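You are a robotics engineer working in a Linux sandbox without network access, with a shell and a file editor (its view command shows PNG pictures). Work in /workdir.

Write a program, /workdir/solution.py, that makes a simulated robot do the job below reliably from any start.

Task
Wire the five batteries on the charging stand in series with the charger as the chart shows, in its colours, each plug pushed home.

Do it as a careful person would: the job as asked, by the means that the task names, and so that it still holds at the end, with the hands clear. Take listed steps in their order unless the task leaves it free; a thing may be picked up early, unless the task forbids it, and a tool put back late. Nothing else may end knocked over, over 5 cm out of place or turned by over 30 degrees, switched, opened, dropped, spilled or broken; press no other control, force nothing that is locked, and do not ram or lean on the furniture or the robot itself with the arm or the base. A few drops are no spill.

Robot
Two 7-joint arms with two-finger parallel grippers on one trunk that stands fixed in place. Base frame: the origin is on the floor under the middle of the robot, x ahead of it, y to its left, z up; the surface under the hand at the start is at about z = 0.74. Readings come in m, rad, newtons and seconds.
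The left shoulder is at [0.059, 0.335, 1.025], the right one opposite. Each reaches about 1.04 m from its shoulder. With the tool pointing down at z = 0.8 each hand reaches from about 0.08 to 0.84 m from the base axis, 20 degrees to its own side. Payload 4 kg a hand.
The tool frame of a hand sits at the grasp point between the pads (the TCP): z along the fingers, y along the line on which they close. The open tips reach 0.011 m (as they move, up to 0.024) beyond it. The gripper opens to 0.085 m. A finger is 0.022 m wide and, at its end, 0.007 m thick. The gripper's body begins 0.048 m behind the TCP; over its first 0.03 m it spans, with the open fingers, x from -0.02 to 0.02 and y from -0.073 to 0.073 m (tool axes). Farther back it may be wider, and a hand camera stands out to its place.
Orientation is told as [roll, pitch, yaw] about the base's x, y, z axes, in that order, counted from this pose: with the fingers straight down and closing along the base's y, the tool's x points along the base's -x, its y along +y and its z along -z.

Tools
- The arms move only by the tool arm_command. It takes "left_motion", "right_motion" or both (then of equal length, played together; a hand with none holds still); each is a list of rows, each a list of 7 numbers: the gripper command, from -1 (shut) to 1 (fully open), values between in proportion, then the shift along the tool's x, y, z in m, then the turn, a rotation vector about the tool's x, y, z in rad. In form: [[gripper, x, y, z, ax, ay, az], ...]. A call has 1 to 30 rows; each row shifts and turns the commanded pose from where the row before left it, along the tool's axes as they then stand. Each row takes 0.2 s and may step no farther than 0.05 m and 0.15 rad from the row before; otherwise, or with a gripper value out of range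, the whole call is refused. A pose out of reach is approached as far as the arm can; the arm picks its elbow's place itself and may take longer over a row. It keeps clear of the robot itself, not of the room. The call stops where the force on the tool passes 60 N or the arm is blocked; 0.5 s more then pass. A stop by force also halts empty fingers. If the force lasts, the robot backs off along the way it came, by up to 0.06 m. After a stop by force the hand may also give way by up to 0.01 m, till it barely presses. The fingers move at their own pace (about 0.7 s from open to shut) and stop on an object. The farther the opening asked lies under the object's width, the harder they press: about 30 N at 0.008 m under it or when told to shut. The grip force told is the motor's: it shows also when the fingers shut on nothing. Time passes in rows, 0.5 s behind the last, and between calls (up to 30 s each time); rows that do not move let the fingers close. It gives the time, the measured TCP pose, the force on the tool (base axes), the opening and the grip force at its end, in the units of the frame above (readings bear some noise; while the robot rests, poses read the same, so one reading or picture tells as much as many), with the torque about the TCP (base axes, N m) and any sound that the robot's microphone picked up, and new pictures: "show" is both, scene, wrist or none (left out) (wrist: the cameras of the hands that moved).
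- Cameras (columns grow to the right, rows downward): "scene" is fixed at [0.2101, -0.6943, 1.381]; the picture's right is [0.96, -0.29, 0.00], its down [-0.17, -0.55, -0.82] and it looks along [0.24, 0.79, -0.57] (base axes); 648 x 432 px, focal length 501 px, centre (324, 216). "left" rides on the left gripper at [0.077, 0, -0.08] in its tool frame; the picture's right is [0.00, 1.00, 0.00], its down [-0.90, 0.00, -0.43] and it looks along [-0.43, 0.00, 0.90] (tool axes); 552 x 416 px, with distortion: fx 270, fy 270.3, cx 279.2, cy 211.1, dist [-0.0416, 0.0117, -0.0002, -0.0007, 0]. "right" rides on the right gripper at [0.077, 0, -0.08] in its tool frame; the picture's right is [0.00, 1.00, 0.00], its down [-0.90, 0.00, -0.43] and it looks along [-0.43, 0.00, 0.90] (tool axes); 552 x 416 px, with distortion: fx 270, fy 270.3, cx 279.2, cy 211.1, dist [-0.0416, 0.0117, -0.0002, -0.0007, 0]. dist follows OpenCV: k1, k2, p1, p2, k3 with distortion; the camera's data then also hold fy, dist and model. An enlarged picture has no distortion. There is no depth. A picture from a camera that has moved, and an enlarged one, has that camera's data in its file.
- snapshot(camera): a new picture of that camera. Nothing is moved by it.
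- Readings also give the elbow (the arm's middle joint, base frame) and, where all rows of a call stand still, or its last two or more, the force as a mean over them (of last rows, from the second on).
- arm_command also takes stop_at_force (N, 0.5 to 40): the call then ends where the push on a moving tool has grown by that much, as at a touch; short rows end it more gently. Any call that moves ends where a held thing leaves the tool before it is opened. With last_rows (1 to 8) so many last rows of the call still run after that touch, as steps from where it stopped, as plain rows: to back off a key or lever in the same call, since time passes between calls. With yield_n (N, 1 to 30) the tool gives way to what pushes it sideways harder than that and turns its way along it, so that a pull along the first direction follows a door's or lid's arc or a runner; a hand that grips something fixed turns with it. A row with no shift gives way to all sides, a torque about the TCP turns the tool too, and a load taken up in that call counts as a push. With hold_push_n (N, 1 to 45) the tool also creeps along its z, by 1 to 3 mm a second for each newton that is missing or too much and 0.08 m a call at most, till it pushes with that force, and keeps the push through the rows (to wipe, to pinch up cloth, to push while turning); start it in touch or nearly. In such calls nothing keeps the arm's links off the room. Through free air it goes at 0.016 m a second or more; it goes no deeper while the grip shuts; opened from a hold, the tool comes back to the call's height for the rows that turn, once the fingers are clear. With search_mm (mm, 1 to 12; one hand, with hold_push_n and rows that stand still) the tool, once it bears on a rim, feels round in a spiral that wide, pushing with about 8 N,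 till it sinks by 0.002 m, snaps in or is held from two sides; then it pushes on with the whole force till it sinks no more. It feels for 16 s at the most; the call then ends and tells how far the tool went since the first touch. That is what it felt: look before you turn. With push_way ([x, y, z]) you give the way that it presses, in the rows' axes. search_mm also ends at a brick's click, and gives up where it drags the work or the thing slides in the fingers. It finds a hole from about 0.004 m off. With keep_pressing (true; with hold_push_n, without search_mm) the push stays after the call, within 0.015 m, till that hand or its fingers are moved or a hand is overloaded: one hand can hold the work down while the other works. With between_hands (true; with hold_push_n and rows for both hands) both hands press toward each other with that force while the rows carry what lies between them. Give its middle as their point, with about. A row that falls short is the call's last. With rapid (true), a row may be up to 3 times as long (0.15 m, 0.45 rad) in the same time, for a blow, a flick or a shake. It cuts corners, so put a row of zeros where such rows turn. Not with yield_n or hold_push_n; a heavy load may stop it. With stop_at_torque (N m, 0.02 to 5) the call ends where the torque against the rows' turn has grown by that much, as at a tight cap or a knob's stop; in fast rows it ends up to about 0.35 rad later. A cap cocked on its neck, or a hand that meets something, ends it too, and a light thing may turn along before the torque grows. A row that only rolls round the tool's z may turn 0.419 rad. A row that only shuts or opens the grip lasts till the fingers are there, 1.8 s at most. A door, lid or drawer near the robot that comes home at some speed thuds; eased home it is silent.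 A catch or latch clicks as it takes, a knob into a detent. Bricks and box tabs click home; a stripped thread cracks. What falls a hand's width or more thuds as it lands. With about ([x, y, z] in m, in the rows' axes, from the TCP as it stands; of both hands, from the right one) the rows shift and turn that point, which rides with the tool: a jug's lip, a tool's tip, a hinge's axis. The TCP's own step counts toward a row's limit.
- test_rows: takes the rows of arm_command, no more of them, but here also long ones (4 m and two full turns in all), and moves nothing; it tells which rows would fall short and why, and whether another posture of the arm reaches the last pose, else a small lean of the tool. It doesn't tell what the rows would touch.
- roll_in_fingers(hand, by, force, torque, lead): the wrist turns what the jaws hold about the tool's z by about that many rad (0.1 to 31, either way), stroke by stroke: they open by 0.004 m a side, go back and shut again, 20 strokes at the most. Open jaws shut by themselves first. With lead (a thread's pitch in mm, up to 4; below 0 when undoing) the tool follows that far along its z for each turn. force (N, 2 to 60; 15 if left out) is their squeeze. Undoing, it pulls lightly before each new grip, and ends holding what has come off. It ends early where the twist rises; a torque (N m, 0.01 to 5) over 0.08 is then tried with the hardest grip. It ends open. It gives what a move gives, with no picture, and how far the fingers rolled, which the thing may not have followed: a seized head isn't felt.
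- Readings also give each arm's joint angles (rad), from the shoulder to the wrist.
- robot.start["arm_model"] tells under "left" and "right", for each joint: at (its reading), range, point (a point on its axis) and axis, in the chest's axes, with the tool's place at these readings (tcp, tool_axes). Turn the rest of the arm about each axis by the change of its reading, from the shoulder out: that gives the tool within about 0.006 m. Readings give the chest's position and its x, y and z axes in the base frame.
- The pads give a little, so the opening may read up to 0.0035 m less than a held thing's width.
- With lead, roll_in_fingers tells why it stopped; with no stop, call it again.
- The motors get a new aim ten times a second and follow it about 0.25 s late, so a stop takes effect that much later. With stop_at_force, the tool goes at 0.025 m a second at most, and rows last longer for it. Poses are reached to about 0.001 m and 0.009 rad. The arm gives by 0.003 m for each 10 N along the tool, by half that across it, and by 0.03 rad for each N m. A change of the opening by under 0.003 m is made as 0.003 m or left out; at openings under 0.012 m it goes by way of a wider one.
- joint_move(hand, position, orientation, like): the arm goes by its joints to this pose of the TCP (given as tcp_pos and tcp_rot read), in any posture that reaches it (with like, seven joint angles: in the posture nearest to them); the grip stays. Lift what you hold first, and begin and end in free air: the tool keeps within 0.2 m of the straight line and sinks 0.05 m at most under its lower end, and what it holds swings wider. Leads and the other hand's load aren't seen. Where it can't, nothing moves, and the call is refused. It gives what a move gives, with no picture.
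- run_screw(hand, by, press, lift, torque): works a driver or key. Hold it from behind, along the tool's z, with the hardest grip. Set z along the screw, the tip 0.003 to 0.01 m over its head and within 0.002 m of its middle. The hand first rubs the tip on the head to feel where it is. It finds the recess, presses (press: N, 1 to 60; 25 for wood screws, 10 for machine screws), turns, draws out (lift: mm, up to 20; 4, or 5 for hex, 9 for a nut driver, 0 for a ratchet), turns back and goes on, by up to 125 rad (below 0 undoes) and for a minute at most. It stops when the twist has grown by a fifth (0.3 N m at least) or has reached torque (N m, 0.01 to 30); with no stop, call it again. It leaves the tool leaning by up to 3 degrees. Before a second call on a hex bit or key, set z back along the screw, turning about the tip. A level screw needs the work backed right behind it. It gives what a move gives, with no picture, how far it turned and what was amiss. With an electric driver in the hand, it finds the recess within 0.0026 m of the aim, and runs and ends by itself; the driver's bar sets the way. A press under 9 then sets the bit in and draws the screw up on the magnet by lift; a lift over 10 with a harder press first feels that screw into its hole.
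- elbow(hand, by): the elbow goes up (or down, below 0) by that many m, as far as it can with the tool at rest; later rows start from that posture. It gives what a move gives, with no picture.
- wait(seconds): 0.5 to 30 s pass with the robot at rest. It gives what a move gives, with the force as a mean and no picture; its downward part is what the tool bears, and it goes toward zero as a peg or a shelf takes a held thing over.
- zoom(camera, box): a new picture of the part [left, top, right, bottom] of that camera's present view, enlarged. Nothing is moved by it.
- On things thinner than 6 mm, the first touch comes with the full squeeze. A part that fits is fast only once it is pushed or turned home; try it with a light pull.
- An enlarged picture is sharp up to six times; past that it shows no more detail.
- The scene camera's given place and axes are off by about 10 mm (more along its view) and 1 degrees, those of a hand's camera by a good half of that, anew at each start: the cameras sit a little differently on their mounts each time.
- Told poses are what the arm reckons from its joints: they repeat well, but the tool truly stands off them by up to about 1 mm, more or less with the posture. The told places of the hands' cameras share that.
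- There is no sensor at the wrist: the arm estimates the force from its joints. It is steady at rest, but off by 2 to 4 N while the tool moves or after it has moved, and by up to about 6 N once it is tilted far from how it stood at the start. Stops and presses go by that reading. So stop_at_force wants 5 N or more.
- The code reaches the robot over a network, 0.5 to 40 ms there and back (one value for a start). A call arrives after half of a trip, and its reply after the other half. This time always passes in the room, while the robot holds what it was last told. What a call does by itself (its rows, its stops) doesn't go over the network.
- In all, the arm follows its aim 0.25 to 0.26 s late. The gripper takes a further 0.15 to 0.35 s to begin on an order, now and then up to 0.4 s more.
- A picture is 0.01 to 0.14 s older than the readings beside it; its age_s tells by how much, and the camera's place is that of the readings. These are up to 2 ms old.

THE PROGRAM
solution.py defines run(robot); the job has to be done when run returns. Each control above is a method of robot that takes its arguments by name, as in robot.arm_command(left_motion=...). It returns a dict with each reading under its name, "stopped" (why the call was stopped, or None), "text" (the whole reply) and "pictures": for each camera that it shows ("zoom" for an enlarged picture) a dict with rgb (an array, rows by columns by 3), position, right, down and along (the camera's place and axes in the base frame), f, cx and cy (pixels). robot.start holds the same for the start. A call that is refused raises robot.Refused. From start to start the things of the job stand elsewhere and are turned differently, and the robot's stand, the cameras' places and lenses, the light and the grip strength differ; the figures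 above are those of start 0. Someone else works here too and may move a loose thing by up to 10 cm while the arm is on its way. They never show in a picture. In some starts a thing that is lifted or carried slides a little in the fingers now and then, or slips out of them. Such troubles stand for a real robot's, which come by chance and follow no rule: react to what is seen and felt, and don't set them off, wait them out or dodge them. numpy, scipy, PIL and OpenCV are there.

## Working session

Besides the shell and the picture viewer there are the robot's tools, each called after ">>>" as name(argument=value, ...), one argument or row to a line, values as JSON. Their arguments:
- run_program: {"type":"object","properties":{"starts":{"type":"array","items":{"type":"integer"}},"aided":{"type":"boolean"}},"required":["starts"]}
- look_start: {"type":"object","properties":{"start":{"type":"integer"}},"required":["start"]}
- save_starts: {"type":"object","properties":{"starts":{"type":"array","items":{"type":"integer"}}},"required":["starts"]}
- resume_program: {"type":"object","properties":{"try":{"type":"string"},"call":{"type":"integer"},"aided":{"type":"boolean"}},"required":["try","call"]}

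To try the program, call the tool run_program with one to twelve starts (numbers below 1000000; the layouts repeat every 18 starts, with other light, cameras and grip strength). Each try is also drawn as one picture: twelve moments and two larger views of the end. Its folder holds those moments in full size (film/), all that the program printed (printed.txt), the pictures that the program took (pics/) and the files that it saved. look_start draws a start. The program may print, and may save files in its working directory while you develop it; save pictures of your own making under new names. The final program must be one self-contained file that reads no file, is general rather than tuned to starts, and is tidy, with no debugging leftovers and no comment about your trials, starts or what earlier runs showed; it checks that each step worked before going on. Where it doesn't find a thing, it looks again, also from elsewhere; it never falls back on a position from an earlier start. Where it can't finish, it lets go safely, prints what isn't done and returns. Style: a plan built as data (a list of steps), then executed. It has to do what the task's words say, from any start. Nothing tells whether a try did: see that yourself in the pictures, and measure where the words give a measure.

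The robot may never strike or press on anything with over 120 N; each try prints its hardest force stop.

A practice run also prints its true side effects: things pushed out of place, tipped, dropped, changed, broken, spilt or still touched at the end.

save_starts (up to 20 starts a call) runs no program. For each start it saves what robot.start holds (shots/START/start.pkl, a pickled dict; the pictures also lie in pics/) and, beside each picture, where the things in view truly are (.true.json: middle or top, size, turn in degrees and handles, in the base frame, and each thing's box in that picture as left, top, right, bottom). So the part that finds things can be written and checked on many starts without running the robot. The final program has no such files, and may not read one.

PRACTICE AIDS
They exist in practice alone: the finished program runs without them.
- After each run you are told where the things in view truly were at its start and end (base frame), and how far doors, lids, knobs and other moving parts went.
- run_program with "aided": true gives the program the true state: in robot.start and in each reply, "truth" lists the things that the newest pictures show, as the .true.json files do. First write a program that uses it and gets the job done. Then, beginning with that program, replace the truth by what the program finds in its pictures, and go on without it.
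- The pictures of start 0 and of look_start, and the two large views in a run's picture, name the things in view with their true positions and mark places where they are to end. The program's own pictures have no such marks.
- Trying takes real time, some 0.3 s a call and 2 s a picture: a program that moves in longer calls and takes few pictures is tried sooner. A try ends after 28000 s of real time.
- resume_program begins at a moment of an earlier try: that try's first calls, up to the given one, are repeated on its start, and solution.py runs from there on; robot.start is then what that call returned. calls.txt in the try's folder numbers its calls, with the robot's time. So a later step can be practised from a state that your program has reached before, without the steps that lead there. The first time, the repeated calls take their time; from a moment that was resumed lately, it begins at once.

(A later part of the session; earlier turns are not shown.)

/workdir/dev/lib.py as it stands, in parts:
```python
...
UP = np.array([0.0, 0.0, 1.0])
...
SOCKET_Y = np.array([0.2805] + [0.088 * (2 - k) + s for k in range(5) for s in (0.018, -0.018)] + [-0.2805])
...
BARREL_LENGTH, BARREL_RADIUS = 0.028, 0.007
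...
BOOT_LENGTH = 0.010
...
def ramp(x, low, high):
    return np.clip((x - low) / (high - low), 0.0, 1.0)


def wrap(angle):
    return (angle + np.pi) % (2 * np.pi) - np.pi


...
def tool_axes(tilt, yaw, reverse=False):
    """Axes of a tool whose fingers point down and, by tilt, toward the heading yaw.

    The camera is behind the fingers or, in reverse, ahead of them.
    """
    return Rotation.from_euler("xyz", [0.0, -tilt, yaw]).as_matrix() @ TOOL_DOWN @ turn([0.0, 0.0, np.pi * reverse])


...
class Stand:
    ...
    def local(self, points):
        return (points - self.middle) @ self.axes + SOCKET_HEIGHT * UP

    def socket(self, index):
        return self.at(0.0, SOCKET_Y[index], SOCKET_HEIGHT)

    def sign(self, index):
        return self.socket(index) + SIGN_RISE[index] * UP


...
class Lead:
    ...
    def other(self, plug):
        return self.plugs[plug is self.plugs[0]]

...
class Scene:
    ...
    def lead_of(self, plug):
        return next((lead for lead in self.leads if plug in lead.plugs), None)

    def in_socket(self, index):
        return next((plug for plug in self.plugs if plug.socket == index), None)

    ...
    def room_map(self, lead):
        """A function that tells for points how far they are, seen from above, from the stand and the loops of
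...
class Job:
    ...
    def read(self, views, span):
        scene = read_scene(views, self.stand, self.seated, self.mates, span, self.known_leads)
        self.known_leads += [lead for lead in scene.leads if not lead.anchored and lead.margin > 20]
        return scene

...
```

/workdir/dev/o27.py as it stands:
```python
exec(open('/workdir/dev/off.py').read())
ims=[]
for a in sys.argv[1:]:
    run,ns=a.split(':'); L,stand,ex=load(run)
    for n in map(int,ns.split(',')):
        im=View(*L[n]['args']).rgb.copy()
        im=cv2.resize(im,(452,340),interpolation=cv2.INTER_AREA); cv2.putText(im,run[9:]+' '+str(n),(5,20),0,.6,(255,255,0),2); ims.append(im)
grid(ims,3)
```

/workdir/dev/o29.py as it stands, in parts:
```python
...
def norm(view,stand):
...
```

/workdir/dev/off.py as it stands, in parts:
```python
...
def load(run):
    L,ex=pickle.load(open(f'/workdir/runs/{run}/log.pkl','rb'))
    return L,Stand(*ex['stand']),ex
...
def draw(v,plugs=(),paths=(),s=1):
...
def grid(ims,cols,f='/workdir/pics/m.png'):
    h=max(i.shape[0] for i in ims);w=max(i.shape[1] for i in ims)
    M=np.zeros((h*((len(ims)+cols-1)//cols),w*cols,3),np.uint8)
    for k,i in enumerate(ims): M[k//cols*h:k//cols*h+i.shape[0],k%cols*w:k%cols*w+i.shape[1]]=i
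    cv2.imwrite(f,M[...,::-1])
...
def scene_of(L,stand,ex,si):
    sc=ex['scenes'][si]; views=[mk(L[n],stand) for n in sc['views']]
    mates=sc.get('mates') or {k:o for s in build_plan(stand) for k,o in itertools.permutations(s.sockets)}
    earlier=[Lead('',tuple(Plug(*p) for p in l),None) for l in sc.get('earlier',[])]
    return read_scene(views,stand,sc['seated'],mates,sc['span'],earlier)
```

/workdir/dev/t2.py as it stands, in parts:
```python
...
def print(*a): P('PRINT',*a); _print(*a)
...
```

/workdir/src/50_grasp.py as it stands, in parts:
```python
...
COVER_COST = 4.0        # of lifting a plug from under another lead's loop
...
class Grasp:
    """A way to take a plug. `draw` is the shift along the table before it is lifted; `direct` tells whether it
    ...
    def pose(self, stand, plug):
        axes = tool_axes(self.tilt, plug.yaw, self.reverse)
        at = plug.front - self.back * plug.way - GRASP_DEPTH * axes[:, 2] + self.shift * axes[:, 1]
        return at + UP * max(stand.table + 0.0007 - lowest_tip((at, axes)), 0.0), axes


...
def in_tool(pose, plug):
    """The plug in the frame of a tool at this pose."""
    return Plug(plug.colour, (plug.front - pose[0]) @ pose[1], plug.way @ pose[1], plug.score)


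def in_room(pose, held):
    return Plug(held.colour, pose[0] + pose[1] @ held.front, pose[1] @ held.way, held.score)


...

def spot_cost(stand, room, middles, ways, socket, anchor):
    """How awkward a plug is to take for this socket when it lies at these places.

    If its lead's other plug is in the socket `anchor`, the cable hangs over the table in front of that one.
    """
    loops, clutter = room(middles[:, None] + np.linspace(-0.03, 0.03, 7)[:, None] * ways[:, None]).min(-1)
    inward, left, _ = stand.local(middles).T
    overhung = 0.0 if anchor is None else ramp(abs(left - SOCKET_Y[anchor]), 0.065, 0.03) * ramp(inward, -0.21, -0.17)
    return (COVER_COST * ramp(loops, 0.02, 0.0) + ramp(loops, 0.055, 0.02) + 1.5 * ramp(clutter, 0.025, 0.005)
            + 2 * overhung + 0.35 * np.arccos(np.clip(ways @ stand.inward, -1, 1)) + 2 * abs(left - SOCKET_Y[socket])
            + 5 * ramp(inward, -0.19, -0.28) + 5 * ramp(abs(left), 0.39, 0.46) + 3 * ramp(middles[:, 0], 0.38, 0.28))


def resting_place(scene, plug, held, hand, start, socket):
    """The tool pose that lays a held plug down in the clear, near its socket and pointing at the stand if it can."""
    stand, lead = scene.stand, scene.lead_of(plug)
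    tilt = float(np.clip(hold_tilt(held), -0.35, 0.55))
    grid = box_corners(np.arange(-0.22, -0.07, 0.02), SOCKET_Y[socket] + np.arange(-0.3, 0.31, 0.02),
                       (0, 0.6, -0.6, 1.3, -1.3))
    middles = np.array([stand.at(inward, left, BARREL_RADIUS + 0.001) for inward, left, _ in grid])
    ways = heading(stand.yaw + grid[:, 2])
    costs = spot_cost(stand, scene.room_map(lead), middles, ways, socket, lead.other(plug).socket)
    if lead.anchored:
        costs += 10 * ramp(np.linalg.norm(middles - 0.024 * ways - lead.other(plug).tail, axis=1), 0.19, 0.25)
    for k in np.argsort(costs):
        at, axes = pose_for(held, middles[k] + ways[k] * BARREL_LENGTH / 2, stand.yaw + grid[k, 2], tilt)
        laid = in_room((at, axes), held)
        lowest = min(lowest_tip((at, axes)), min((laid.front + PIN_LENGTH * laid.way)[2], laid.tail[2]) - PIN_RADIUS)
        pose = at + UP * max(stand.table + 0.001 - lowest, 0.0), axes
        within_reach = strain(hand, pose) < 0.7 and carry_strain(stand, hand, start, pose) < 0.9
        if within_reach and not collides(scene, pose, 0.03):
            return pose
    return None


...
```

View /workdir/pics/m.png

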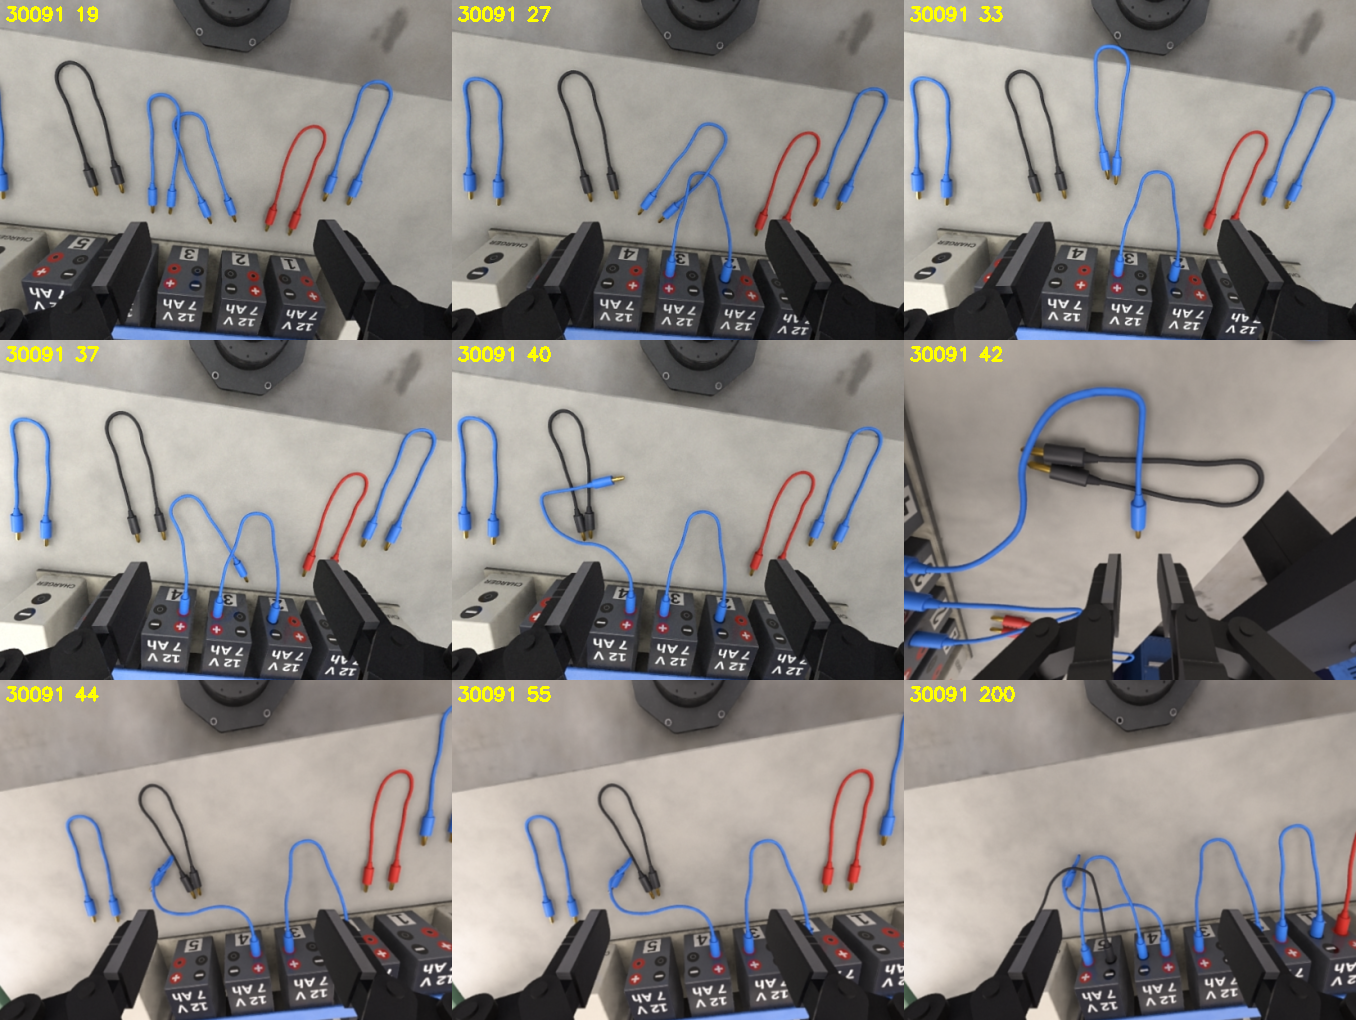

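```bash
cd /workdir && grep -v "  mv \| gap .* 0.0$\|again\| scene" runs/027_start30091/log.txt | sed -n '/c381 v86/,$p' | cut -c1-215; python3 dev/o27.py 027_start30091:100,103,106,197,201,231,252,267,277,281,310,316
```

```text
[ 784s c381 v86]   ODD r err [ 1.1  0.1 16.5] F [ 1.5 -2.1 -0.1] op 0.0133 gf 33.7 stopped in row 3 (right hand): the force on the tool changed by as muc  [-0.19, 1.208, -0.956, 1.136, 0.73, 1.473, 2.464]
[ 793s c384 v86] LAID
[ 797s c385 v86]   ODD r err [2.9 0.4 0.9] F [1.5 0.  0.6] op 0.0851 gf 0.1   [-1.11, 0.466, -0.976, 1.417, 0.393, 1.464, 2.086]
[ 804s c391 v89] MOVE 0.6s blu(0.505,0.200,0.747 y-2 p0 s0.91) -> 3 left cov None tilt 0.30 back 0.017 w 0.024 sh 0.0000 rev 0 dir 1 cost -0.03 
[ 831s c406 v90] inserted snap True
[ 837s c412 v93] MOVE 0.7s blu(0.514,0.248,0.747 y71 p0 s0.87) -> 2 left cov None tilt 0.30 back 0.017 w 0.024 sh 0.0000 rev 0 dir 1 cost -0.05 
[ 868s c428 v94] inserted snap True
[ 871s c429 v94]   ODD l err [-2.7  0.5 -2.4] F [ 1.2 -0.8  0.9] op 0.0851 gf 0.1   [-0.949, 0.361, -0.628, 1.45, 0.206, 1.395, 2.253]
[ 878s c435 v97] MOVE 0.4s blu(0.566,-0.313,0.747 y-9 p0 s0.86) -> 8 right cov None tilt 0.30 back 0.017 w 0.024 sh 0.0000 rev 0 dir 1 cost -0.03 
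[ 908s c451 v98] inserted snap True
[ 913s c457 v101] MOVE 0.4s blu(0.530,-0.277,0.749 y-65 p0 s0.87) -> 10 right cov None tilt 0.30 back 0.017 w 0.024 sh 0.0000 rev 0 dir 1 cost 0.01 
[ 942s c468 v102] SEARCH time: 942.2 / left_tcp_pos: [0.4383, 0.5403, 1.0578] / left_tcp_rot: [-0.005, 0.0, 1.203] / left_ft_force: [-0.1, 0.0, 1.0] / left_mean force: [-0.13, -0.13, 1.4] / left_wrist_torque: [0.0, 
[ 948s c474 v102] inserted snap True
[ 953s c480 v105] CHOICE none
[ 972s c493 v111] CHOICE none
[ 994s c500 v114] CHOICE none
[1015s c513 v120] CHOICE none
[1036s c520 v123] CHOICE none
[1056s c533 v129] CHOICE none
[1076s c540 v132] TUG 2.1s bla(0.521,-0.182,0.748 y-43 p-41 s0.46) -> 11 right cov 0.02 pinch [ 0.4397 -0.1986  0.7651] pull [-0.0497 -0.1201  0.    ] yaw -0.22 cost 0.89
[1110s c554 v135] MOVE 0.8s bla(0.458,-0.204,0.747 y34 p0 s0.85) -> 9 right cov 0.0 tilt 0.20 back 0.017 w 0.024 sh 0.0000 rev 0 dir 1 cost 0.71 DRAW [-0.0205 -0.0143]
[1138s c570 v136] inserted snap True
[1144s c576 v139] MOVE 0.3s bla(0.521,-0.299,0.747 y-65 p0 s0.93) -> 11 right cov None tilt 0.30 back 0.017 w 0.024 sh 0.0000 rev 0 dir 1 cost -0.08 
[1170s c591 v140] inserted snap True
[1181s c598 v143] TUG 2.4s red(0.578,0.159,0.747 y-4 p0 s0.78) -> 0 left cov 0.0 pinch [0.4564 0.1695 0.7651] pull [-0.0919  0.0919  0.    ] yaw -0.12 cost 0.72
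[1214s c612 v146] MOVE 0.6s red(0.484,0.229,0.747 y-14 p0 s0.93) -> 0 left cov None tilt 0.30 back 0.017 w 0.024 sh 0.0000 rev 0 dir 1 cost -0.08 
[1240s c627 v147] inserted snap True
[1246s c633 v150] MOVE 0.3s red(0.489,0.145,0.746 y-84 p-4 s0.81) -> 1 left cov 0.0 tilt 0.22 back 0.017 w 0.024 sh 0.0000 rev 1 dir 1 cost 0.69 DRAW [-0.0041  0.0398]
[1278s c653 v151] inserted snap True
[1342s c726 v198] MOVE 1.4s blu(0.517,-0.231,0.749 y-48 p0 s0.66) -> 5 right cov 0.23 tilt -0.35 back 0.006 w 0.021 sh -0.0015 rev 0 dir 0 cost 4.66 
[1362s c734 v199]   ODD r err [ 67.  -85.9  66.8] F [ 8.9 -6.1 -1. ] op 0.014 gf 33.9 stopped in row 10 (right hand): the arm was blocked; the commanded pos  [0.134, 0.911, -0.627, 1.295, 0.557, 1.391, 2.623]
[1365s c735 v199]   ODD r err [-4.6  2.3  0.6] F [ 2.5 -1.2 -0.3] op 0.014 gf 34.1   [-0.265, 0.92, -0.518, 1.541, 0.136, 0.981, 2.086]
[1374s c738 v199] LAID
[1380s c744 v202] MOVE 1.3s blu(0.523,-0.225,0.749 y-33 p0 s0.68) -> 5 right cov 0.23500000000000001 tilt 0.20 back 0.017 w 0.021 sh 0.0015 rev 0 dir 1 cost 10.38 
[1400s c752 v203]   ODD r err [ -15.  -114.4   25.2] F [ 6.4 -8.  -2.2] op 0.0136 gf 33.6 stopped in row 12 (right hand): the arm was blocked; the commanded pos  [0.291, 0.834, -0.517, 1.407, 0.726, 1.14, 1.998]
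[1401s c753 v203]   ODD r err [ 81.3 -45.5  78.6] F [ 2.4  1.3 -0.6] op 0.0136 gf 33.8 stopped in row 7 (right hand): the arm was blocked; the commanded pose heard: pop [0.099, 0.639, -0.698, 1.883, 1.044, 0.764, 2.
[1416s c758 v203] LAID
[1421s c761 v205] gap 11 black 2.6
[1423s c764 v207] gap 11 black 2.2
[1441s c777 v207] PRESSED 11 2
[1455s c792 v217] gap 9 black None
[1458s c795 v219] gap 9 black None
[1509s c851 v254] MOVE 1.4s blu(0.526,-0.210,0.748 y-31 p0 s0.65) -> 5 right cov 0.23 tilt 0.30 back 0.017 w 0.021 sh -0.0015 rev 0 dir 1 cost 9.83 
[1567s c905 v255] inserted snap False
[1574s c908 v257] gap 5 blue 4.8
[1576s c911 v259] gap 5 blue 4.7
[1593s c923 v259] PRESSED 5 2
[1611s c935 v266] TUG 0.9s bla(0.623,-0.189,0.747 y-49 p-31 s0.74) -> 9 right cov 0.085 pinch [ 0.5489 -0.1608  0.8107] pull [-0.0651 -0.1571  0.    ] yaw 4.66 cost 4.28
[1633s c941 v266]   ODD r err [25.2 60.3  1.1] F [ 2.6  3.4 -1.8] op 0.0032 gf 34.0 stopped in row 26 (right hand): the force on the tool changed by as mu  [0.007, 0.641, -0.216, 1.794, 0.185, 0.719, -1.836]
[1653s c951 v269] CHOICE none
[1671s c964 v275] TUG 1.1s bla(0.601,-0.095,0.761 y25 p-45 s0.59) -> 9 right cov 0.005 pinch [ 0.5289 -0.1354  0.8482] pull [-0.0919 -0.0919  0.    ] yaw 2.28 cost 1.29
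[1692s c970 v275]   ODD r err [65.4 66.   0.1] F [ 4.4  2.2 -1.3] op 0.0028 gf 33.9 stopped in row 12 (right hand): the force on the tool changed by as mu  [-0.084, 0.719, -0.723, 1.686, 0.571, 0.946, 0.009]
[1705s c979 v278] TUG 1.2s bla(0.592,-0.085,0.806 y36 p21 s0.75) -> 9 right cov 0.005 pinch [ 0.5187 -0.1245  0.8081] pull [-0.0919 -0.0919  0.    ] yaw 2.53 cost 1.01
[1742s c993 v281] MOVE 0.3s bla(0.477,-0.175,0.746 y56 p0 s0.86) -> 9 right cov None tilt 0.30 back 0.017 w 0.024 sh 0.0000 rev 1 dir 1 cost 0.30 
[1771s c1009 v282] inserted snap True
[1833s c1083 v330] PRINT All twelve plugs are home, wired as the chart shows.
[1833s c1083 v330] real 2316
```

View /workdir/pics/m.png

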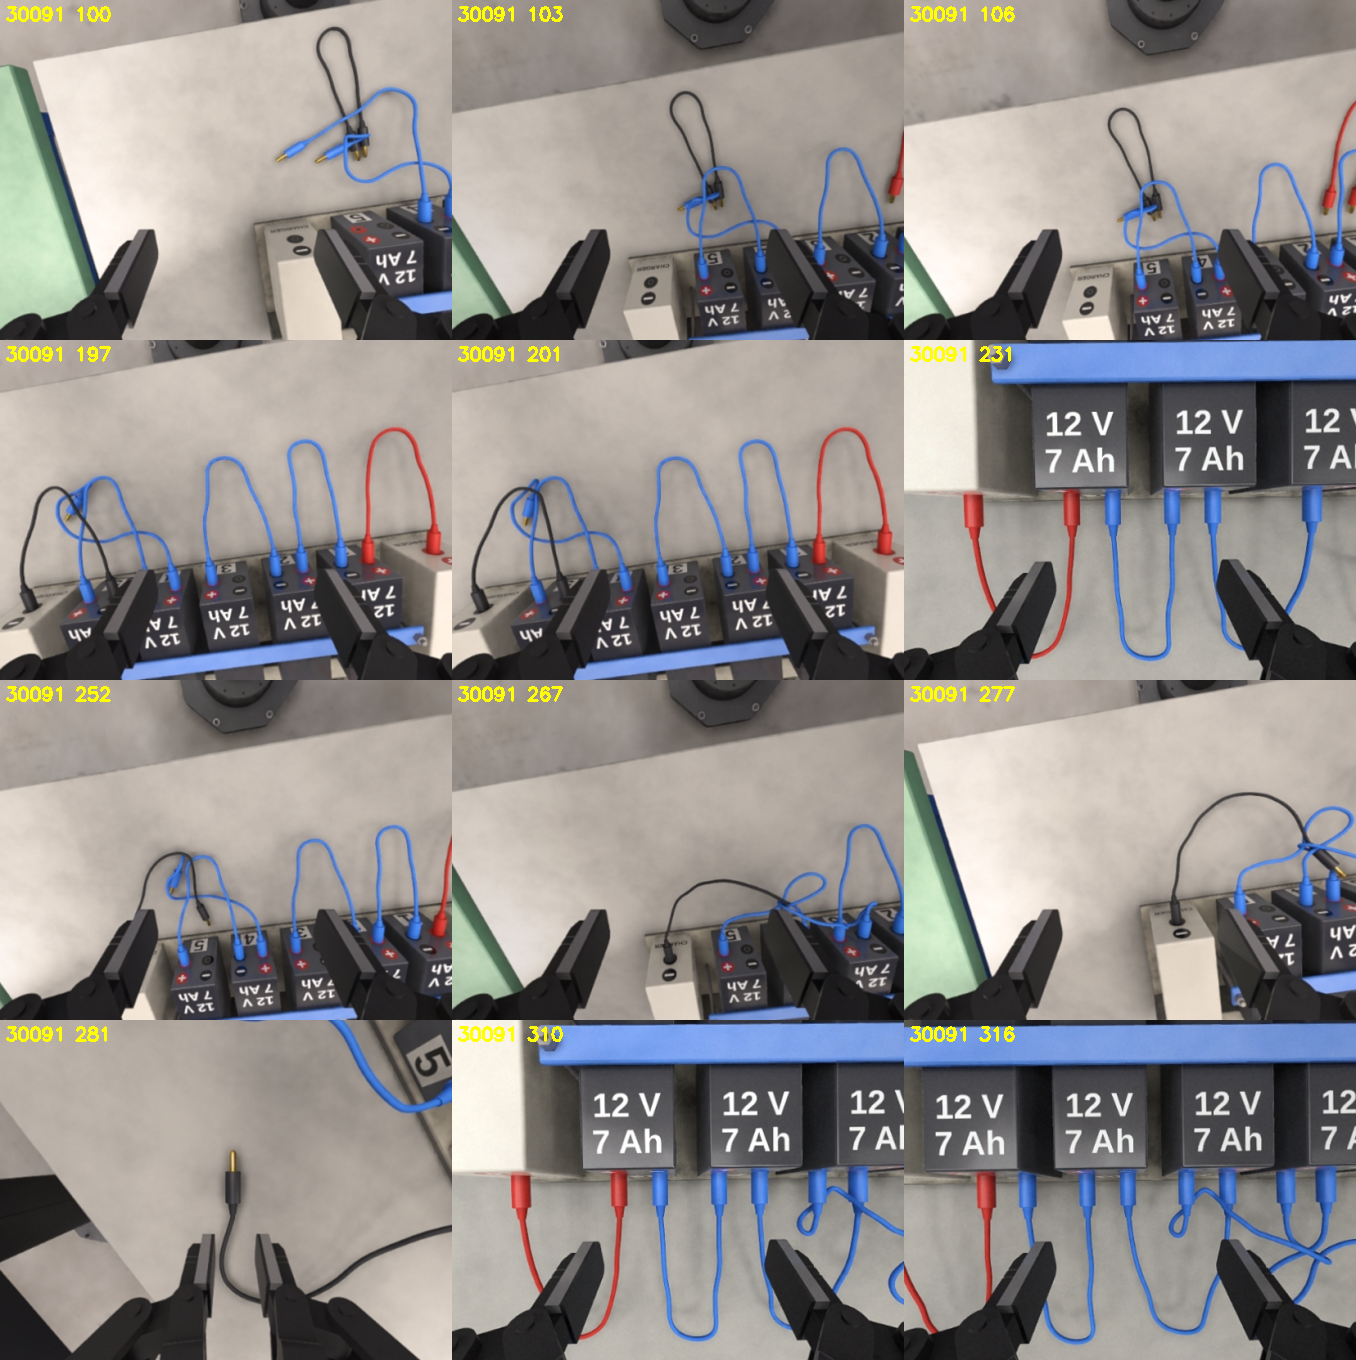

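```bash
cd /workdir && grep -v "  mv \| gap .* 0.0$\|again\| scene" runs/027_start30175/log.txt | sed -n '/v57/,$p' | cut -c1-200; sed -n '306,322p' runs/027_start30175/calls.txt | cut -c1-260; python3 - <<'E'
import pickle,numpy as np
np.set_printoptions(precision=2,suppress=True,linewidth=170)
L,ex=pickle.load(open('/workdir/runs/027_start30175/log.pkl','rb'))
for c,h,q,e,p,s in ex['joints']:
    if 288<=c<=322 and h=='left': print(c,np.array(q),np.array(e),p[0],'yaw %.2f'%np.arctan2(-p[1][1,0],-p[1][0,0]),'%.2f'%s)
E
```

```text
306 518.1 s arm_command
307 518.9 s arm_command
308 519.6 s arm_command
309 520.7 s arm_command
310 521.8 s arm_command
311 524.5 s arm_command
312 527.1 s arm_command
313 529.5 s arm_command
314 532.0 s arm_command
315 532.0 s snapshot
316 534.4 s arm_command
317 551.3 s joint_move
318 553.8 s arm_command
319 553.8 s snapshot
320 555.6 s arm_command
321 555.6 s snapshot
322 565.8 s arm_command
289 [-0.45  0.52 -0.7   1.54  0.24  1.44  2.71] [0.24 0.43 1.39] [0.44 0.32 0.98] yaw 0.15 0.00
291 [-0.36  0.19 -0.83  1.94  0.11  1.14  2.47] [0.13 0.36 1.44] [0.34 0.21 0.98] yaw 0.15 0.32
293 [ 0.03  0.65 -0.76  1.35  0.24  1.46  2.23] [0.31 0.33 1.36] [0.45 0.1  0.98] yaw 0.15 0.00
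295 [ 0.07  0.45 -0.43  2.24  0.95  0.34  1.93] [0.24 0.32 1.41] [0.44 0.2  0.84] yaw -0.11 0.00
297 [ 0.28  0.57 -0.14  2.24  1.27  0.16  1.62] [0.28 0.27 1.38] [0.45 0.19 0.79] yaw -0.11 0.00
298 [ 0.58  0.64  0.27  2.24  1.47 -0.08  1.38] [0.27 0.2  1.36] [0.46 0.19 0.77] yaw -0.11 0.00
299 [ 0.58  0.63  0.26  2.24  1.48 -0.08  1.38] [0.27 0.2  1.36] [0.46 0.19 0.77] yaw -0.11 0.00
300 [ 0.77  0.58  0.52  2.26  1.9  -0.21  0.95] [0.23 0.17 1.38] [0.45 0.2  0.8 ] yaw -0.11 0.00
301 [ 1.05  0.49  0.9   2.21  2.27 -0.43  0.6 ] [0.17 0.16 1.39] [0.45 0.2  0.86] yaw -0.11 0.00
302 [ 0.7   0.53  0.69  2.24  2.05 -0.33  0.89] [0.23 0.19 1.38] [0.47 0.27 0.82] yaw -0.00 0.00
303 [ 0.69  0.57  0.72  2.17  2.09 -0.39  0.85] [0.24 0.19 1.38] [0.5  0.27 0.82] yaw -0.00 0.00
304 [ 0.69  0.61  0.74  2.11  2.12 -0.44  0.81] [0.25 0.18 1.37] [0.51 0.27 0.82] yaw -0.00 0.00
305 [ 0.68  0.6   0.71  2.13  2.09 -0.4   0.84] [0.25 0.18 1.37] [0.51 0.27 0.82] yaw 0.00 0.00
306 [ 0.69  0.61  0.74  2.12  2.12 -0.42  0.81] [0.25 0.18 1.37] [0.51 0.27 0.82] yaw 0.00 0.00
307 [ 0.68  0.61  0.74  2.1   2.12 -0.43  0.81] [0.26 0.18 1.37] [0.52 0.27 0.82] yaw -0.00 0.00
308 [ 0.68  0.61  0.72  2.11  2.1  -0.41  0.83] [0.25 0.18 1.37] [0.52 0.27 0.82] yaw -0.00 0.00
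309 [ 0.68  0.61  0.73  2.11  2.11 -0.41  0.82] [0.25 0.18 1.37] [0.52 0.27 0.82] yaw 0.00 0.00
310 [ 0.9   0.47  0.98  2.11  2.38 -0.56  0.58] [0.19 0.18 1.4 ] [0.5  0.27 0.89] yaw 0.00 0.00
311 [ 0.32  0.56  1.4   1.48  2.59 -1.55 -0.14] [0.28 0.27 1.38] [0.44 0.54 1.06] yaw 1.20 0.00
313 [ 0.65  0.58  1.06  1.58  2.7  -1.53  0.32] [0.25 0.19 1.37] [0.45 0.32 0.98] yaw 0.15 0.00
314 [ 0.32  0.57  1.41  1.48  2.58 -1.56 -0.14] [0.28 0.27 1.38] [0.44 0.54 1.06] yaw 1.20 0.00
316 [ 0.65  0.58  1.07  1.58  2.7  -1.53  0.32] [0.25 0.19 1.37] [0.45 0.32 0.98] yaw 0.15 0.00
318 [ 0.32  0.57  1.41  1.48  2.58 -1.56 -0.13] [0.28 0.27 1.38] [0.44 0.54 1.06] yaw 1.20 0.00
320 [-0.09  0.14 -0.5   1.94  0.03  1.15  2.57] [0.12 0.34 1.44] [0.34 0.21 0.99] yaw 0.15 0.32
322 [ 0.15  0.58 -0.5   1.36  0.1   1.44  2.36] [0.29 0.3  1.38] [0.44 0.1  0.98] yaw 0.15 0.00
```

```bash
cd /workdir && grep -v "  mv \| gap .* 0.0$\|again\| scene" runs/027_start30046/log.txt | grep "TUG\|MOVE\|none" | cut -c1-170;  grep -v " gap .* 0.0$" runs/027_start30006/log.txt | sed -n '/-> 9/,/inserted/p' | cut -c1-170
```

```text
[  75s c43 v20] MOVE 1.1s blu(0.490,0.149,0.747 y22 p0 s0.84) -> 6 left cov None tilt 0.30 back 0.017 w 0.024 sh 0.0000 rev 0 dir 1 cost 0.01 
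[ 114s c65 v24] MOVE 0.4s blu(0.468,0.180,0.747 y60 p0 s0.86) -> 4 left cov None tilt 0.30 back 0.017 w 0.024 sh 0.0000 rev 0 dir 1 cost -0.02 
[ 154s c89 v28] TUG 3.5s blu(0.495,0.036,0.747 y1 p0 s0.72) -> 7 left cov 0.025 pinch [0.3626 0.0294 0.7651] pull [-0.0919 -0.0919  0.    ] yaw 0.15 cost 0.89
[ 191s c103 v31] MOVE 0.9s blu(0.390,0.034,0.747 y23 p0 s0.81) -> 5 left cov 0.0 tilt 0.30 back 0.017 w 0.024 sh 0.0000 rev 0 dir 1 cost 0.32 DRAW [-0.023  -0.0099]
[ 227s c125 v35] MOVE 0.4s blu(0.442,-0.063,0.747 y-62 p0 s0.87) -> 7 right cov None tilt 0.30 back 0.017 w 0.024 sh 0.0000 rev 0 dir 1 cost -0.02 
[ 271s c148 v39] MOVE 0.4s blu(0.483,0.355,0.747 y-4 p0 s0.85) -> 3 left cov None tilt 0.30 back 0.017 w 0.024 sh 0.0000 rev 0 dir 1 cost -0.03 
[ 304s c170 v43] MOVE 0.5s blu(0.441,0.309,0.747 y53 p0 s0.89) -> 2 left cov None tilt 0.30 back 0.017 w 0.024 sh 0.0000 rev 0 dir 1 cost -0.05 
[ 344s c192 v47] TUG 2.7s blu(0.424,-0.201,0.747 y-5 p0 s0.89) -> 8 left cov None pinch [ 0.2911 -0.1869  0.7651] pull [ 0.0268 -0.0647  0.    ] yaw -0.18 cost 0.89
[ 391s c208 v50] TUG 3.0s blu(0.446,-0.229,0.747 y8 p0 s0.79) -> 8 right cov None pinch [ 0.3639 -0.2392  0.7651] pull [-0.   -0.04  0.  ] yaw 3.03 cost 3.33
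[ 430s c222 v53] CHOICE none
[ 448s c235 v59] TUG 2.2s blu(0.443,-0.255,0.747 y14 p0 s0.77) -> 8 right cov None pinch [ 0.3913 -0.2678  0.7651] pull [-0.0283  0.0283  0.    ] yaw 2.93 cost 3.28
[ 495s c250 v62] MOVE 0.7s blu(0.416,-0.220,0.747 y22 p0 s0.89) -> 8 left cov None tilt 0.30 back 0.017 w 0.024 sh 0.0000 rev 0 dir 1 cost 0.10 
[ 539s c273 v66] MOVE 0.5s blu(0.433,-0.226,0.748 y-65 p0 s0.91) -> 10 right cov None tilt 0.30 back 0.017 w 0.024 sh 0.0000 rev 0 dir 1 cost -0.06 
[ 574s c294 v70] MOVE 2.4s bla(0.480,-0.152,0.747 y24 p0 s0.82) -> 11 left cov 0.0 tilt 0.42 back 0.021 w 0.021 sh -0.0015 rev 0 dir 1 cost 1.10 DRAW [-0.021  -0.0341]
[ 622s c319 v74] TUG 1.5s bla(0.441,-0.118,0.747 y61 p0 s0.82) -> 9 right cov 0.0 pinch [ 0.413  -0.1719  0.7651] pull [-0.   -0.17  0.  ] yaw 2.04 cost 1.85
[ 661s c334 v77] MOVE 0.3s bla(0.368,-0.154,0.747 y84 p0 s0.92) -> 9 left cov None tilt 0.20 back 0.017 w 0.024 sh 0.0000 rev 0 dir 1 cost 0.15 
[ 698s c357 v81] TUG 2.1s red(0.404,0.194,0.746 y-7 p0 s0.75) -> 0 left cov 0.0 pinch [0.3524 0.2018 0.7651] pull [0.0497 0.1201 0.    ] yaw -0.16 cost 0.99
[ 732s c371 v84] MOVE 1.2s red(0.453,0.323,0.747 y3 p0 s0.88) -> 0 left cov None tilt 0.20 back 0.017 w 0.024 sh 0.0000 rev 0 dir 1 cost 0.02 
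[ 765s c392 v88] TUG 1.3s red(0.390,0.168,0.746 y-83 p0 s0.73) -> 1 left cov 0.0 pinch [0.3833 0.2389 0.7651] pull [0.0707 0.0707 0.    ] yaw 1.66 cost 1.95
[ 800s c406 v91] MOVE 0.2s red(0.482,0.231,0.747 y-47 p0 s0.86) -> 1 left cov None tilt 0.30 back 0.017 w 0.024 sh 0.0000 rev 1 dir 1 cost 0.29 
[ 439s c257 v56] MOVE 0.6s bla(0.389,-0.143,0.748 y112 p-16 s0.86) -> 9 right cov 0.0 tilt 0.00 back 0.017 w 0.024 sh 0.0000 rev 0 dir 1 cost 0.37 DRAW [ 0.0095 -0.0231]
[ 452s c260 v57] again [-0.1  3.3  0. ] 0.01 0.81
[ 457s c263 v57]   mv r err [ 0.2  0.4 -0.1] F [0.8 1.1 2.1] op 0.014 gf 28.9   
[ 474s c270 v57]   mv r err [-7.7  0.5 -0.5] F [-1.3  0.4 -0.1] op 0.0135 gf 28.6 stopped in row 7 (right hand): the force on the tool changed by as muc  
[ 475s c271 v57]   mv r err [-4.   0.3 -0.3] F [-6.5  1.   0.4] op 0.0135 gf 28.7   
[ 476s c272 v57]   mv r err [-7.8  0.2 -0.5] F [-11.5   0.7   1. ] op 0.0135 gf 28.1   
[ 476s c273 v57]   mv r err [-6.3 -0.2  1. ] F [-10.1   0.5   2.3] op 0.0135 gf 28.3   
[ 477s c274 v57]   mv r err [-10.1  -0.1  -0.1] F [-15.3   0.5   3.4] op 0.0135 gf 28.8   
[ 478s c275 v57]   mv r err [-10.    0.1  -1.5] F [-16.    0.7   0.3] op 0.0135 gf 28.8   
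[ 479s c276 v57]   mv r err [-7.6 -0.3 -1.4] F [-11.4  -0.3   0.7] op 0.0135 gf 29.2  heard: snap 
[ 479s c277 v57]   mv r err [-0.3  0.1  0.2] F [-0.7  2.7 -0.8] op 0.0135 gf 28.7   
[ 482s c279 v57] inserted snap True
```

```bash
cd /workdir && for f in runs/0*/log.txt; do if grep -q "PRESSED\|did not snap" $f; then echo "== $f"; grep -A3 "PRESSED" $f | grep "PRESSED\| gap " | cut -c1-60 | tr '\n' ';' | cut -c1-400; echo; grep "did not snap\|snap False" $f | cut -c1-110; fi; done; grep -c "snap True" runs/02[67]*/log.txt | cut -d: -f2 | paste -sd+ | bc
```

```text
== runs/011_start0/log.txt
[ 334s c201 v52] PRESSED 8 snap True;

[ 323s c193 v52] inserted snap False
== runs/011_start1/log.txt
[ 346s c210 v55] PRESSED 8 snap False;[ 352s c212 v56] gap 8 blue 3.5;[ 368s c221 v56] PRESSED 8 snap False;[ 741s c433 v105] PRESSED 1 snap False;[ 747s c435 v106] gap 1 red 4.5;[ 763s c444 v106] PRESSED 1 snap False;[ 769s c446 v107] gap 0 red -2.5;[ 771s c448 v108] gap 1 red 4.0;[ 788s c458 v108] PRESSED 1 snap False;[ 794s c460 v109] gap 2 blue -2.0;[ 796s c462 v110] gap 3 blue -1.5;[ 798s c46

[ 331s c202 v55] inserted snap False
[ 346s c210 v55] PRESSED 8 snap False
[ 368s c221 v56] PRESSED 8 snap False
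[ 729s c424 v105] inserted snap False
[ 741s c433 v105] PRESSED 1 snap False
[ 763s c444 v106] PRESSED 1 snap False
[ 788s c458 v108] PRESSED 1 snap False
[ 828s c483 v115] PRESSED 8 snap False
[ 861s c506 v122] PRESSED 8 snap False
[ 901s c530 v129] PRESSED 1 snap False
[ 926s c544 v132] PRESSED 1 snap False
[ 966s c568 v139] PRESSED 8 snap False
== runs/011_start2/log.txt
[ 116s c69 v22] PRESSED 6 snap False;[ 123s c71 v23] gap 6 blue 7.5;[ 139s c80 v23] PRESSED 6 snap False;[ 599s c320 v91] PRESSED 3 snap False;[ 605s c322 v92] gap 3 blue 5.5;[ 621s c331 v92] PRESSED 3 snap False;[1061s c604 v187] PRESSED 0 snap False;[1067s c606 v188] gap 0 red None;[1190s c680 v205] PRESSED 3 snap False;[1196s c682 v206] gap 4 blue None;[1198s c684 v207] gap 5 blue 0.5;[1199s c6

[ 103s c59 v22] inserted snap False
[ 116s c69 v22] PRESSED 6 snap False
[ 139s c80 v23] PRESSED 6 snap False
[ 586s c310 v91] inserted snap False
[ 599s c320 v91] PRESSED 3 snap False
[ 621s c331 v92] PRESSED 3 snap False
[1049s c595 v187] inserted snap False
[1061s c604 v187] PRESSED 0 snap False
[1190s c680 v205] PRESSED 3 snap False
[1937s c1126 v400] PRESSED 3 snap False
[2692s c1571 v600] PRESSED 3 snap False
== runs/011_start3/log.txt
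[ 142s c89 v27] PRESSED 6 snap False;[ 149s c91 v28] gap 6 blue 2.5;[ 198s c124 v33] PRESSED 5 snap False;[ 204s c126 v34] gap 5 blue 3.0;[ 224s c138 v34] PRESSED 5 snap False;[ 270s c171 v39] PRESSED 7 snap False;[ 280s c174 v40] gap 7 blue 6.0;[ 297s c184 v40] PRESSED 7 snap False;[ 408s c257 v55] PRESSED 8 snap False;[ 414s c259 v56] gap 8 blue 6.0;[ 431s c268 v56] PRESSED 8 snap False;[ 827s c

[ 130s c79 v27] inserted snap False
[ 142s c89 v27] PRESSED 6 snap False
[ 184s c113 v33] inserted snap False
[ 198s c124 v33] PRESSED 5 snap False
[ 224s c138 v34] PRESSED 5 snap False
[ 256s c159 v39] inserted snap False
[ 270s c171 v39] PRESSED 7 snap False
[ 297s c184 v40] PRESSED 7 snap False
[ 396s c248 v55] inserted snap False
[ 408s c257 v55] PRESSED 8 snap False
[ 431s c268 v56] PRESSED 8 snap False
[ 827s c516 v142] PRESSED 5 snap False
[ 852s c529 v143] PRESSED 6 snap False
[ 877s c542 v144] PRESSED 7 snap False
[ 901s c554 v145] PRESSED 8 snap False
[1159s c719 v216] PRESSED 5 snap False
[1184s c733 v217] PRESSED 6 snap False
[1210s c746 v218] PRESSED 7 snap False
[1233s c757 v219] PRESSED 8 snap False
[1497s c923 v291] PRESSED 6 snap False
[1522s c935 v292] PRESSED 7 snap False
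[1545s c947 v293] PRESSED 8 snap False
== runs/020_start0/log.txt
[ 314s c192 v44] PRESSED 2;[ 320s c194 v45] gap 2 blue 0.0;[ 847s c478 v106] PRESSED 1;[ 853s c480 v107] gap 1 red 0.0;[ 855s c482 v108] gap 0 red 0.0;[ 857s c484 v109] gap 1 red 0.0;[ 908s c540 v114] PRESSED 4;[ 915s c542 v115] gap 4 blue 0.0;[ 916s c544 v116] gap 5 blue 0.0;[ 918s c546 v117] gap 6 blue 0.0;

[ 287s c174 v41] inserted snap False
[ 826s c462 v103] inserted snap False
== runs/020_start1/log.txt
[ 367s c228 v51] PRESSED 8;[ 374s c230 v52] gap 8 blue 12.7;[ 375s c232 v53] gap 8 blue 10.8;[ 377s c234 v54] gap 8 blue None;[ 394s c246 v54] PRESSED 8;[ 400s c248 v55] gap 8 blue 12.4;[ 401s c250 v56] gap 8 blue 10.9;[ 403s c252 v57] gap 8 blue None;

[ 345s c210 v48] inserted snap False
== runs/020_start3/log.txt
[ 531s c343 v71] PRESSED 1;[ 538s c345 v72] gap 1 red 0.0;[ 539s c347 v73] gap 0 red 0.0;[ 541s c349 v74] gap 1 red 0.0;[ 611s c421 v86] PRESSED 11;[ 617s c423 v87] gap 11 black 0.0;

[ 510s c326 v68] inserted snap False
== runs/020_start6/log.txt
[ 129s c77 v24] PRESSED 6;[ 135s c79 v25] gap 6 blue 0.0;

[  93s c56 v21] inserted snap False
== runs/020_start7/log.txt
[ 622s c413 v83] PRESSED 5;[ 628s c415 v84] gap 5 blue 0.0;[ 630s c417 v85] gap 6 blue 0.0;[ 639s c420 v86] gap 7 blue 0.0;

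== runs/021_start11/log.txt
[ 150s c92 v27] PRESSED 4;[ 158s c96 v29] gap 4 blue 0.0;[ 158s c96 v29] gap 4 blue 0.0;[ 673s c451 v100] PRESSED 9;[ 680s c455 v102] gap 9 black 0.0;[ 680s c455 v102] gap 9 black 0.0;[ 685s c459 v104] gap 10 blue 0.0;

[ 126s c77 v25] inserted snap False
== runs/021_start15/log.txt
[ 334s c212 v51] PRESSED 8;[ 342s c216 v53] gap 8 blue 0.0;[ 342s c216 v53] gap 8 blue 0.0;[ 690s c452 v101] PRESSED 1;[ 698s c456 v103] gap 1 red 0.0;[ 698s c456 v103] gap 1 red 0.0;[ 702s c460 v105] gap 0 red 0.0;

[ 310s c197 v49] inserted snap False
== runs/021_start16/log.txt
[ 283s c173 v45] PRESSED 5;[ 291s c177 v47] gap 5 blue 0.0;[ 291s c177 v47] gap 5 blue 0.0;

[ 258s c157 v43] inserted snap False
== runs/021_start5/log.txt
[ 160s c97 v29] PRESSED 4;[ 169s c101 v31] gap 4 blue 0.0;[ 169s c101 v31] gap 4 blue 0.0;

[ 135s c81 v27] inserted snap False
== runs/021_start6/log.txt

[ 152s c99 v21] PRINT The blue plug for plus of battery 3: the plug did not snap home. Looking again.
[ 340s c200 v37] PRINT The blue plug for minus of battery 3: the plug did not snap home. Looking again.
[ 517s c295 v53] PRINT The blue plug for plus of battery 2: the plug did not snap home. Looking again.
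== runs/021_start8/log.txt
[ 402s c282 v57] PRESSED 7;[ 409s c286 v59] gap 7 blue 0.0;[ 409s c286 v59] gap 7 blue 0.0;

== runs/021_start9/log.txt
[ 155s c93 v27] PRESSED 4;[ 163s c97 v29] gap 4 blue 0.0;[ 163s c97 v29] gap 4 blue 0.0;[ 682s c394 v88] PRESSED 0;[ 690s c398 v90] gap 0 red 0.0;[ 690s c398 v90] gap 0 red 0.0;

[ 131s c78 v25] inserted snap False
[ 658s c380 v86] inserted snap False
== runs/025_start5044/log.txt
[1047s c111 v44] PRESSED 10;[1053s c114 v46] gap 10 blue 0.0;[1055s c117 v48] gap 10 blue 0.0;[1058s c120 v50] gap 11 black 0.0;

== runs/026_start21006/log.txt

[1032s c504 v102] PRINT The black plug for minus of battery 5: the plug did not snap home. Looking again.
== runs/027_start30006/log.txt
[ 627s c401 v105] PRESSED 9 2;[ 633s c404 v107] gap 9 black 0.0;[ 636s c407 v109] gap 9 black 0.0;[ 638s c410 v111] gap 10 blue 0.0;

== runs/027_start30091/log.txt
[1441s c777 v207] PRESSED 11 2;[1447s c780 v209] gap 11 black 0.0;[1450s c783 v211] gap 11 black 0.0;[1451s c786 v213] gap 10 blue 0.0;[1593s c923 v259] PRESSED 5 2;[1599s c926 v261] gap 5 blue 0.0;[1601s c929 v263] gap 5 blue 0.0;

[ 368s c190 v43] PRINT The blue plug for minus of battery 3: the plug did not snap home. Looking again.
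[1567s c905 v255] inserted snap Falsebash: bc: command not found
```

```bash
cd /workdir && cp -r src dev/src_v027 && python3 - <<'E'
p='/workdir/src/50_grasp.py'; s=open(p).read()
old=s[s.index("def spot_cost("):s.index("def resting_place(")]
new='''def anchor_cost(stand, middles, ways, socket, anchor):
    """How much the cable that comes from the socket `anchor` would hang over a plug at these places, or curl.

    It curls where it has to turn by much more than an even arc to that place would.
    """
    inward, left, _ = (stand.local(middles) - [0.0, SOCKET_Y[anchor], 0.0]).T
    overhung = ramp(abs(left), 0.065, 0.03) * ramp(inward, -0.21, -0.17)
    ahead, aside, _ = (ways @ stand.axes).T
    quarter = np.sign(SOCKET_Y[socket] - SOCKET_Y[anchor]) * np.pi / 2
    turning = wrap(np.arctan2(aside, ahead) - quarter) - quarter
    arc = 2 * np.arctan2(0.024 * aside - left, 0.024 * ahead - inward - BARREL_LENGTH - BOOT_LENGTH)
    return 2 * overhung + 4 * ramp(abs(turning - arc), 3.0, 4.7)


def spot_cost(stand, room, middles, ways, socket, anchor):
    """How awkward a plug is to take for this socket when it lies at these places."""
    loops, clutter = room(middles[:, None] + np.linspace(-0.03, 0.03, 7)[:, None] * ways[:, None]).min(-1)
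    inward, left, _ = stand.local(middles).T
    return (COVER_COST * ramp(loops, 0.02, 0.0) + ramp(loops, 0.055, 0.02) + 1.5 * ramp(clutter, 0.025, 0.005)
            + 0.35 * np.arccos(np.clip(ways @ stand.inward, -1, 1)) + 2 * abs(left - SOCKET_Y[socket])
            + 5 * ramp(inward, -0.19, -0.28) + 5 * ramp(abs(left), 0.39, 0.46) + 3 * ramp(middles[:, 0], 0.38, 0.28)
            + (0.0 if anchor is None else anchor_cost(stand, middles, ways, socket, anchor)))


'''
s=s.replace(old,new)
s=s.replace('''def resting_place(scene, plug, held, hand, start, socket):
    """The tool pose that lays a held plug down in the clear, near its socket and pointing at the stand if it can."""
''','''def resting_place(scene, plug, held, hand, start, socket, shunned):
    """The tool pose that lays a held plug down in the clear, near its socket, away from the shunned places and
    pointing at the stand if it can."""
''')
s=s.replace('''    costs = spot_cost(stand, scene.room_map(lead), middles, ways, socket, lead.other(plug).socket)
    if lead.anchored:
''','''    costs = spot_cost(stand, scene.room_map(lead), middles, ways, socket, lead.other(plug).socket)
    costs += sum(1.5 * ramp(np.linalg.norm((middles - place)[:, :2], axis=1), 0.08, 0.02) for place in shunned)
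    if lead.anchored:
''')
open(p,'w').write(s)
E
cat > dev/o38.py <<'E'
# o38.py RUN scene socket : resting places
exec(open('/workdir/dev/off.py').read())
ims=[]
for a in sys.argv[1:]:
    run,si,k,hand=a.split(':'); k=int(k); L,stand,ex=load(run); sc=scene_of(L,stand,ex,int(si))
    mates=ex['scenes'][int(si)]['mates']; first=sc.in_socket(mates[k]); plug=sc.lead_of(first).other(first)
    g=Grasp(hand,0.3,False,0.017); pose=g.pose(stand,plug); held=in_tool(pose,plug); sh=[]; ps=[]
    start=(stand.socket(k)-0.08*stand.inward+0.03*UP,tool_axes(0.3,0.0))
    for n in range(3):
        r=resting_place(sc,plug,held,hand,start,k,sh); p=in_room(r,held); p.score=n; p.colour='red'; ps.append(p); sh.append(r[0]); print(a,p.front,round(np.degrees(p.yaw)))
    ims.append(cv2.resize(draw(sc.views[1],ps,[],2),(690,520),interpolation=cv2.INTER_AREA))
grid(ims,2)
E
python3 dev/o38.py 027_start30091:7:5:right 027_start30091:8:5:right 026_start21006:24:9:right 027_start30046:2:4:left
```

```text
027_start30091:7:5:right [0.4646 0.0626 0.7481] 74
027_start30091:7:5:right [ 0.4516 -0.0629  0.7481] 34
027_start30091:7:5:right [0.5751 0.0884 0.7481] 0
027_start30091:8:5:right [0.5751 0.0884 0.7481] 0
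027_start30091:8:5:right [0.4646 0.0626 0.7481] 74
027_start30091:8:5:right [ 0.4516 -0.0629  0.7481] 34
026_start21006:24:9:right [ 0.4128 -0.1785  0.7481] 0
026_start21006:24:9:right [ 0.4728 -0.1788  0.7481] 0
026_start21006:24:9:right [ 0.3704 -0.1862  0.7481] -35
027_start30046:2:4:left [0.4345 0.1097 0.7481] 0
027_start30046:2:4:left [0.464  0.2033 0.7481] 75
027_start30046:2:4:left [ 0.3847 -0.0369  0.7481] 75
```

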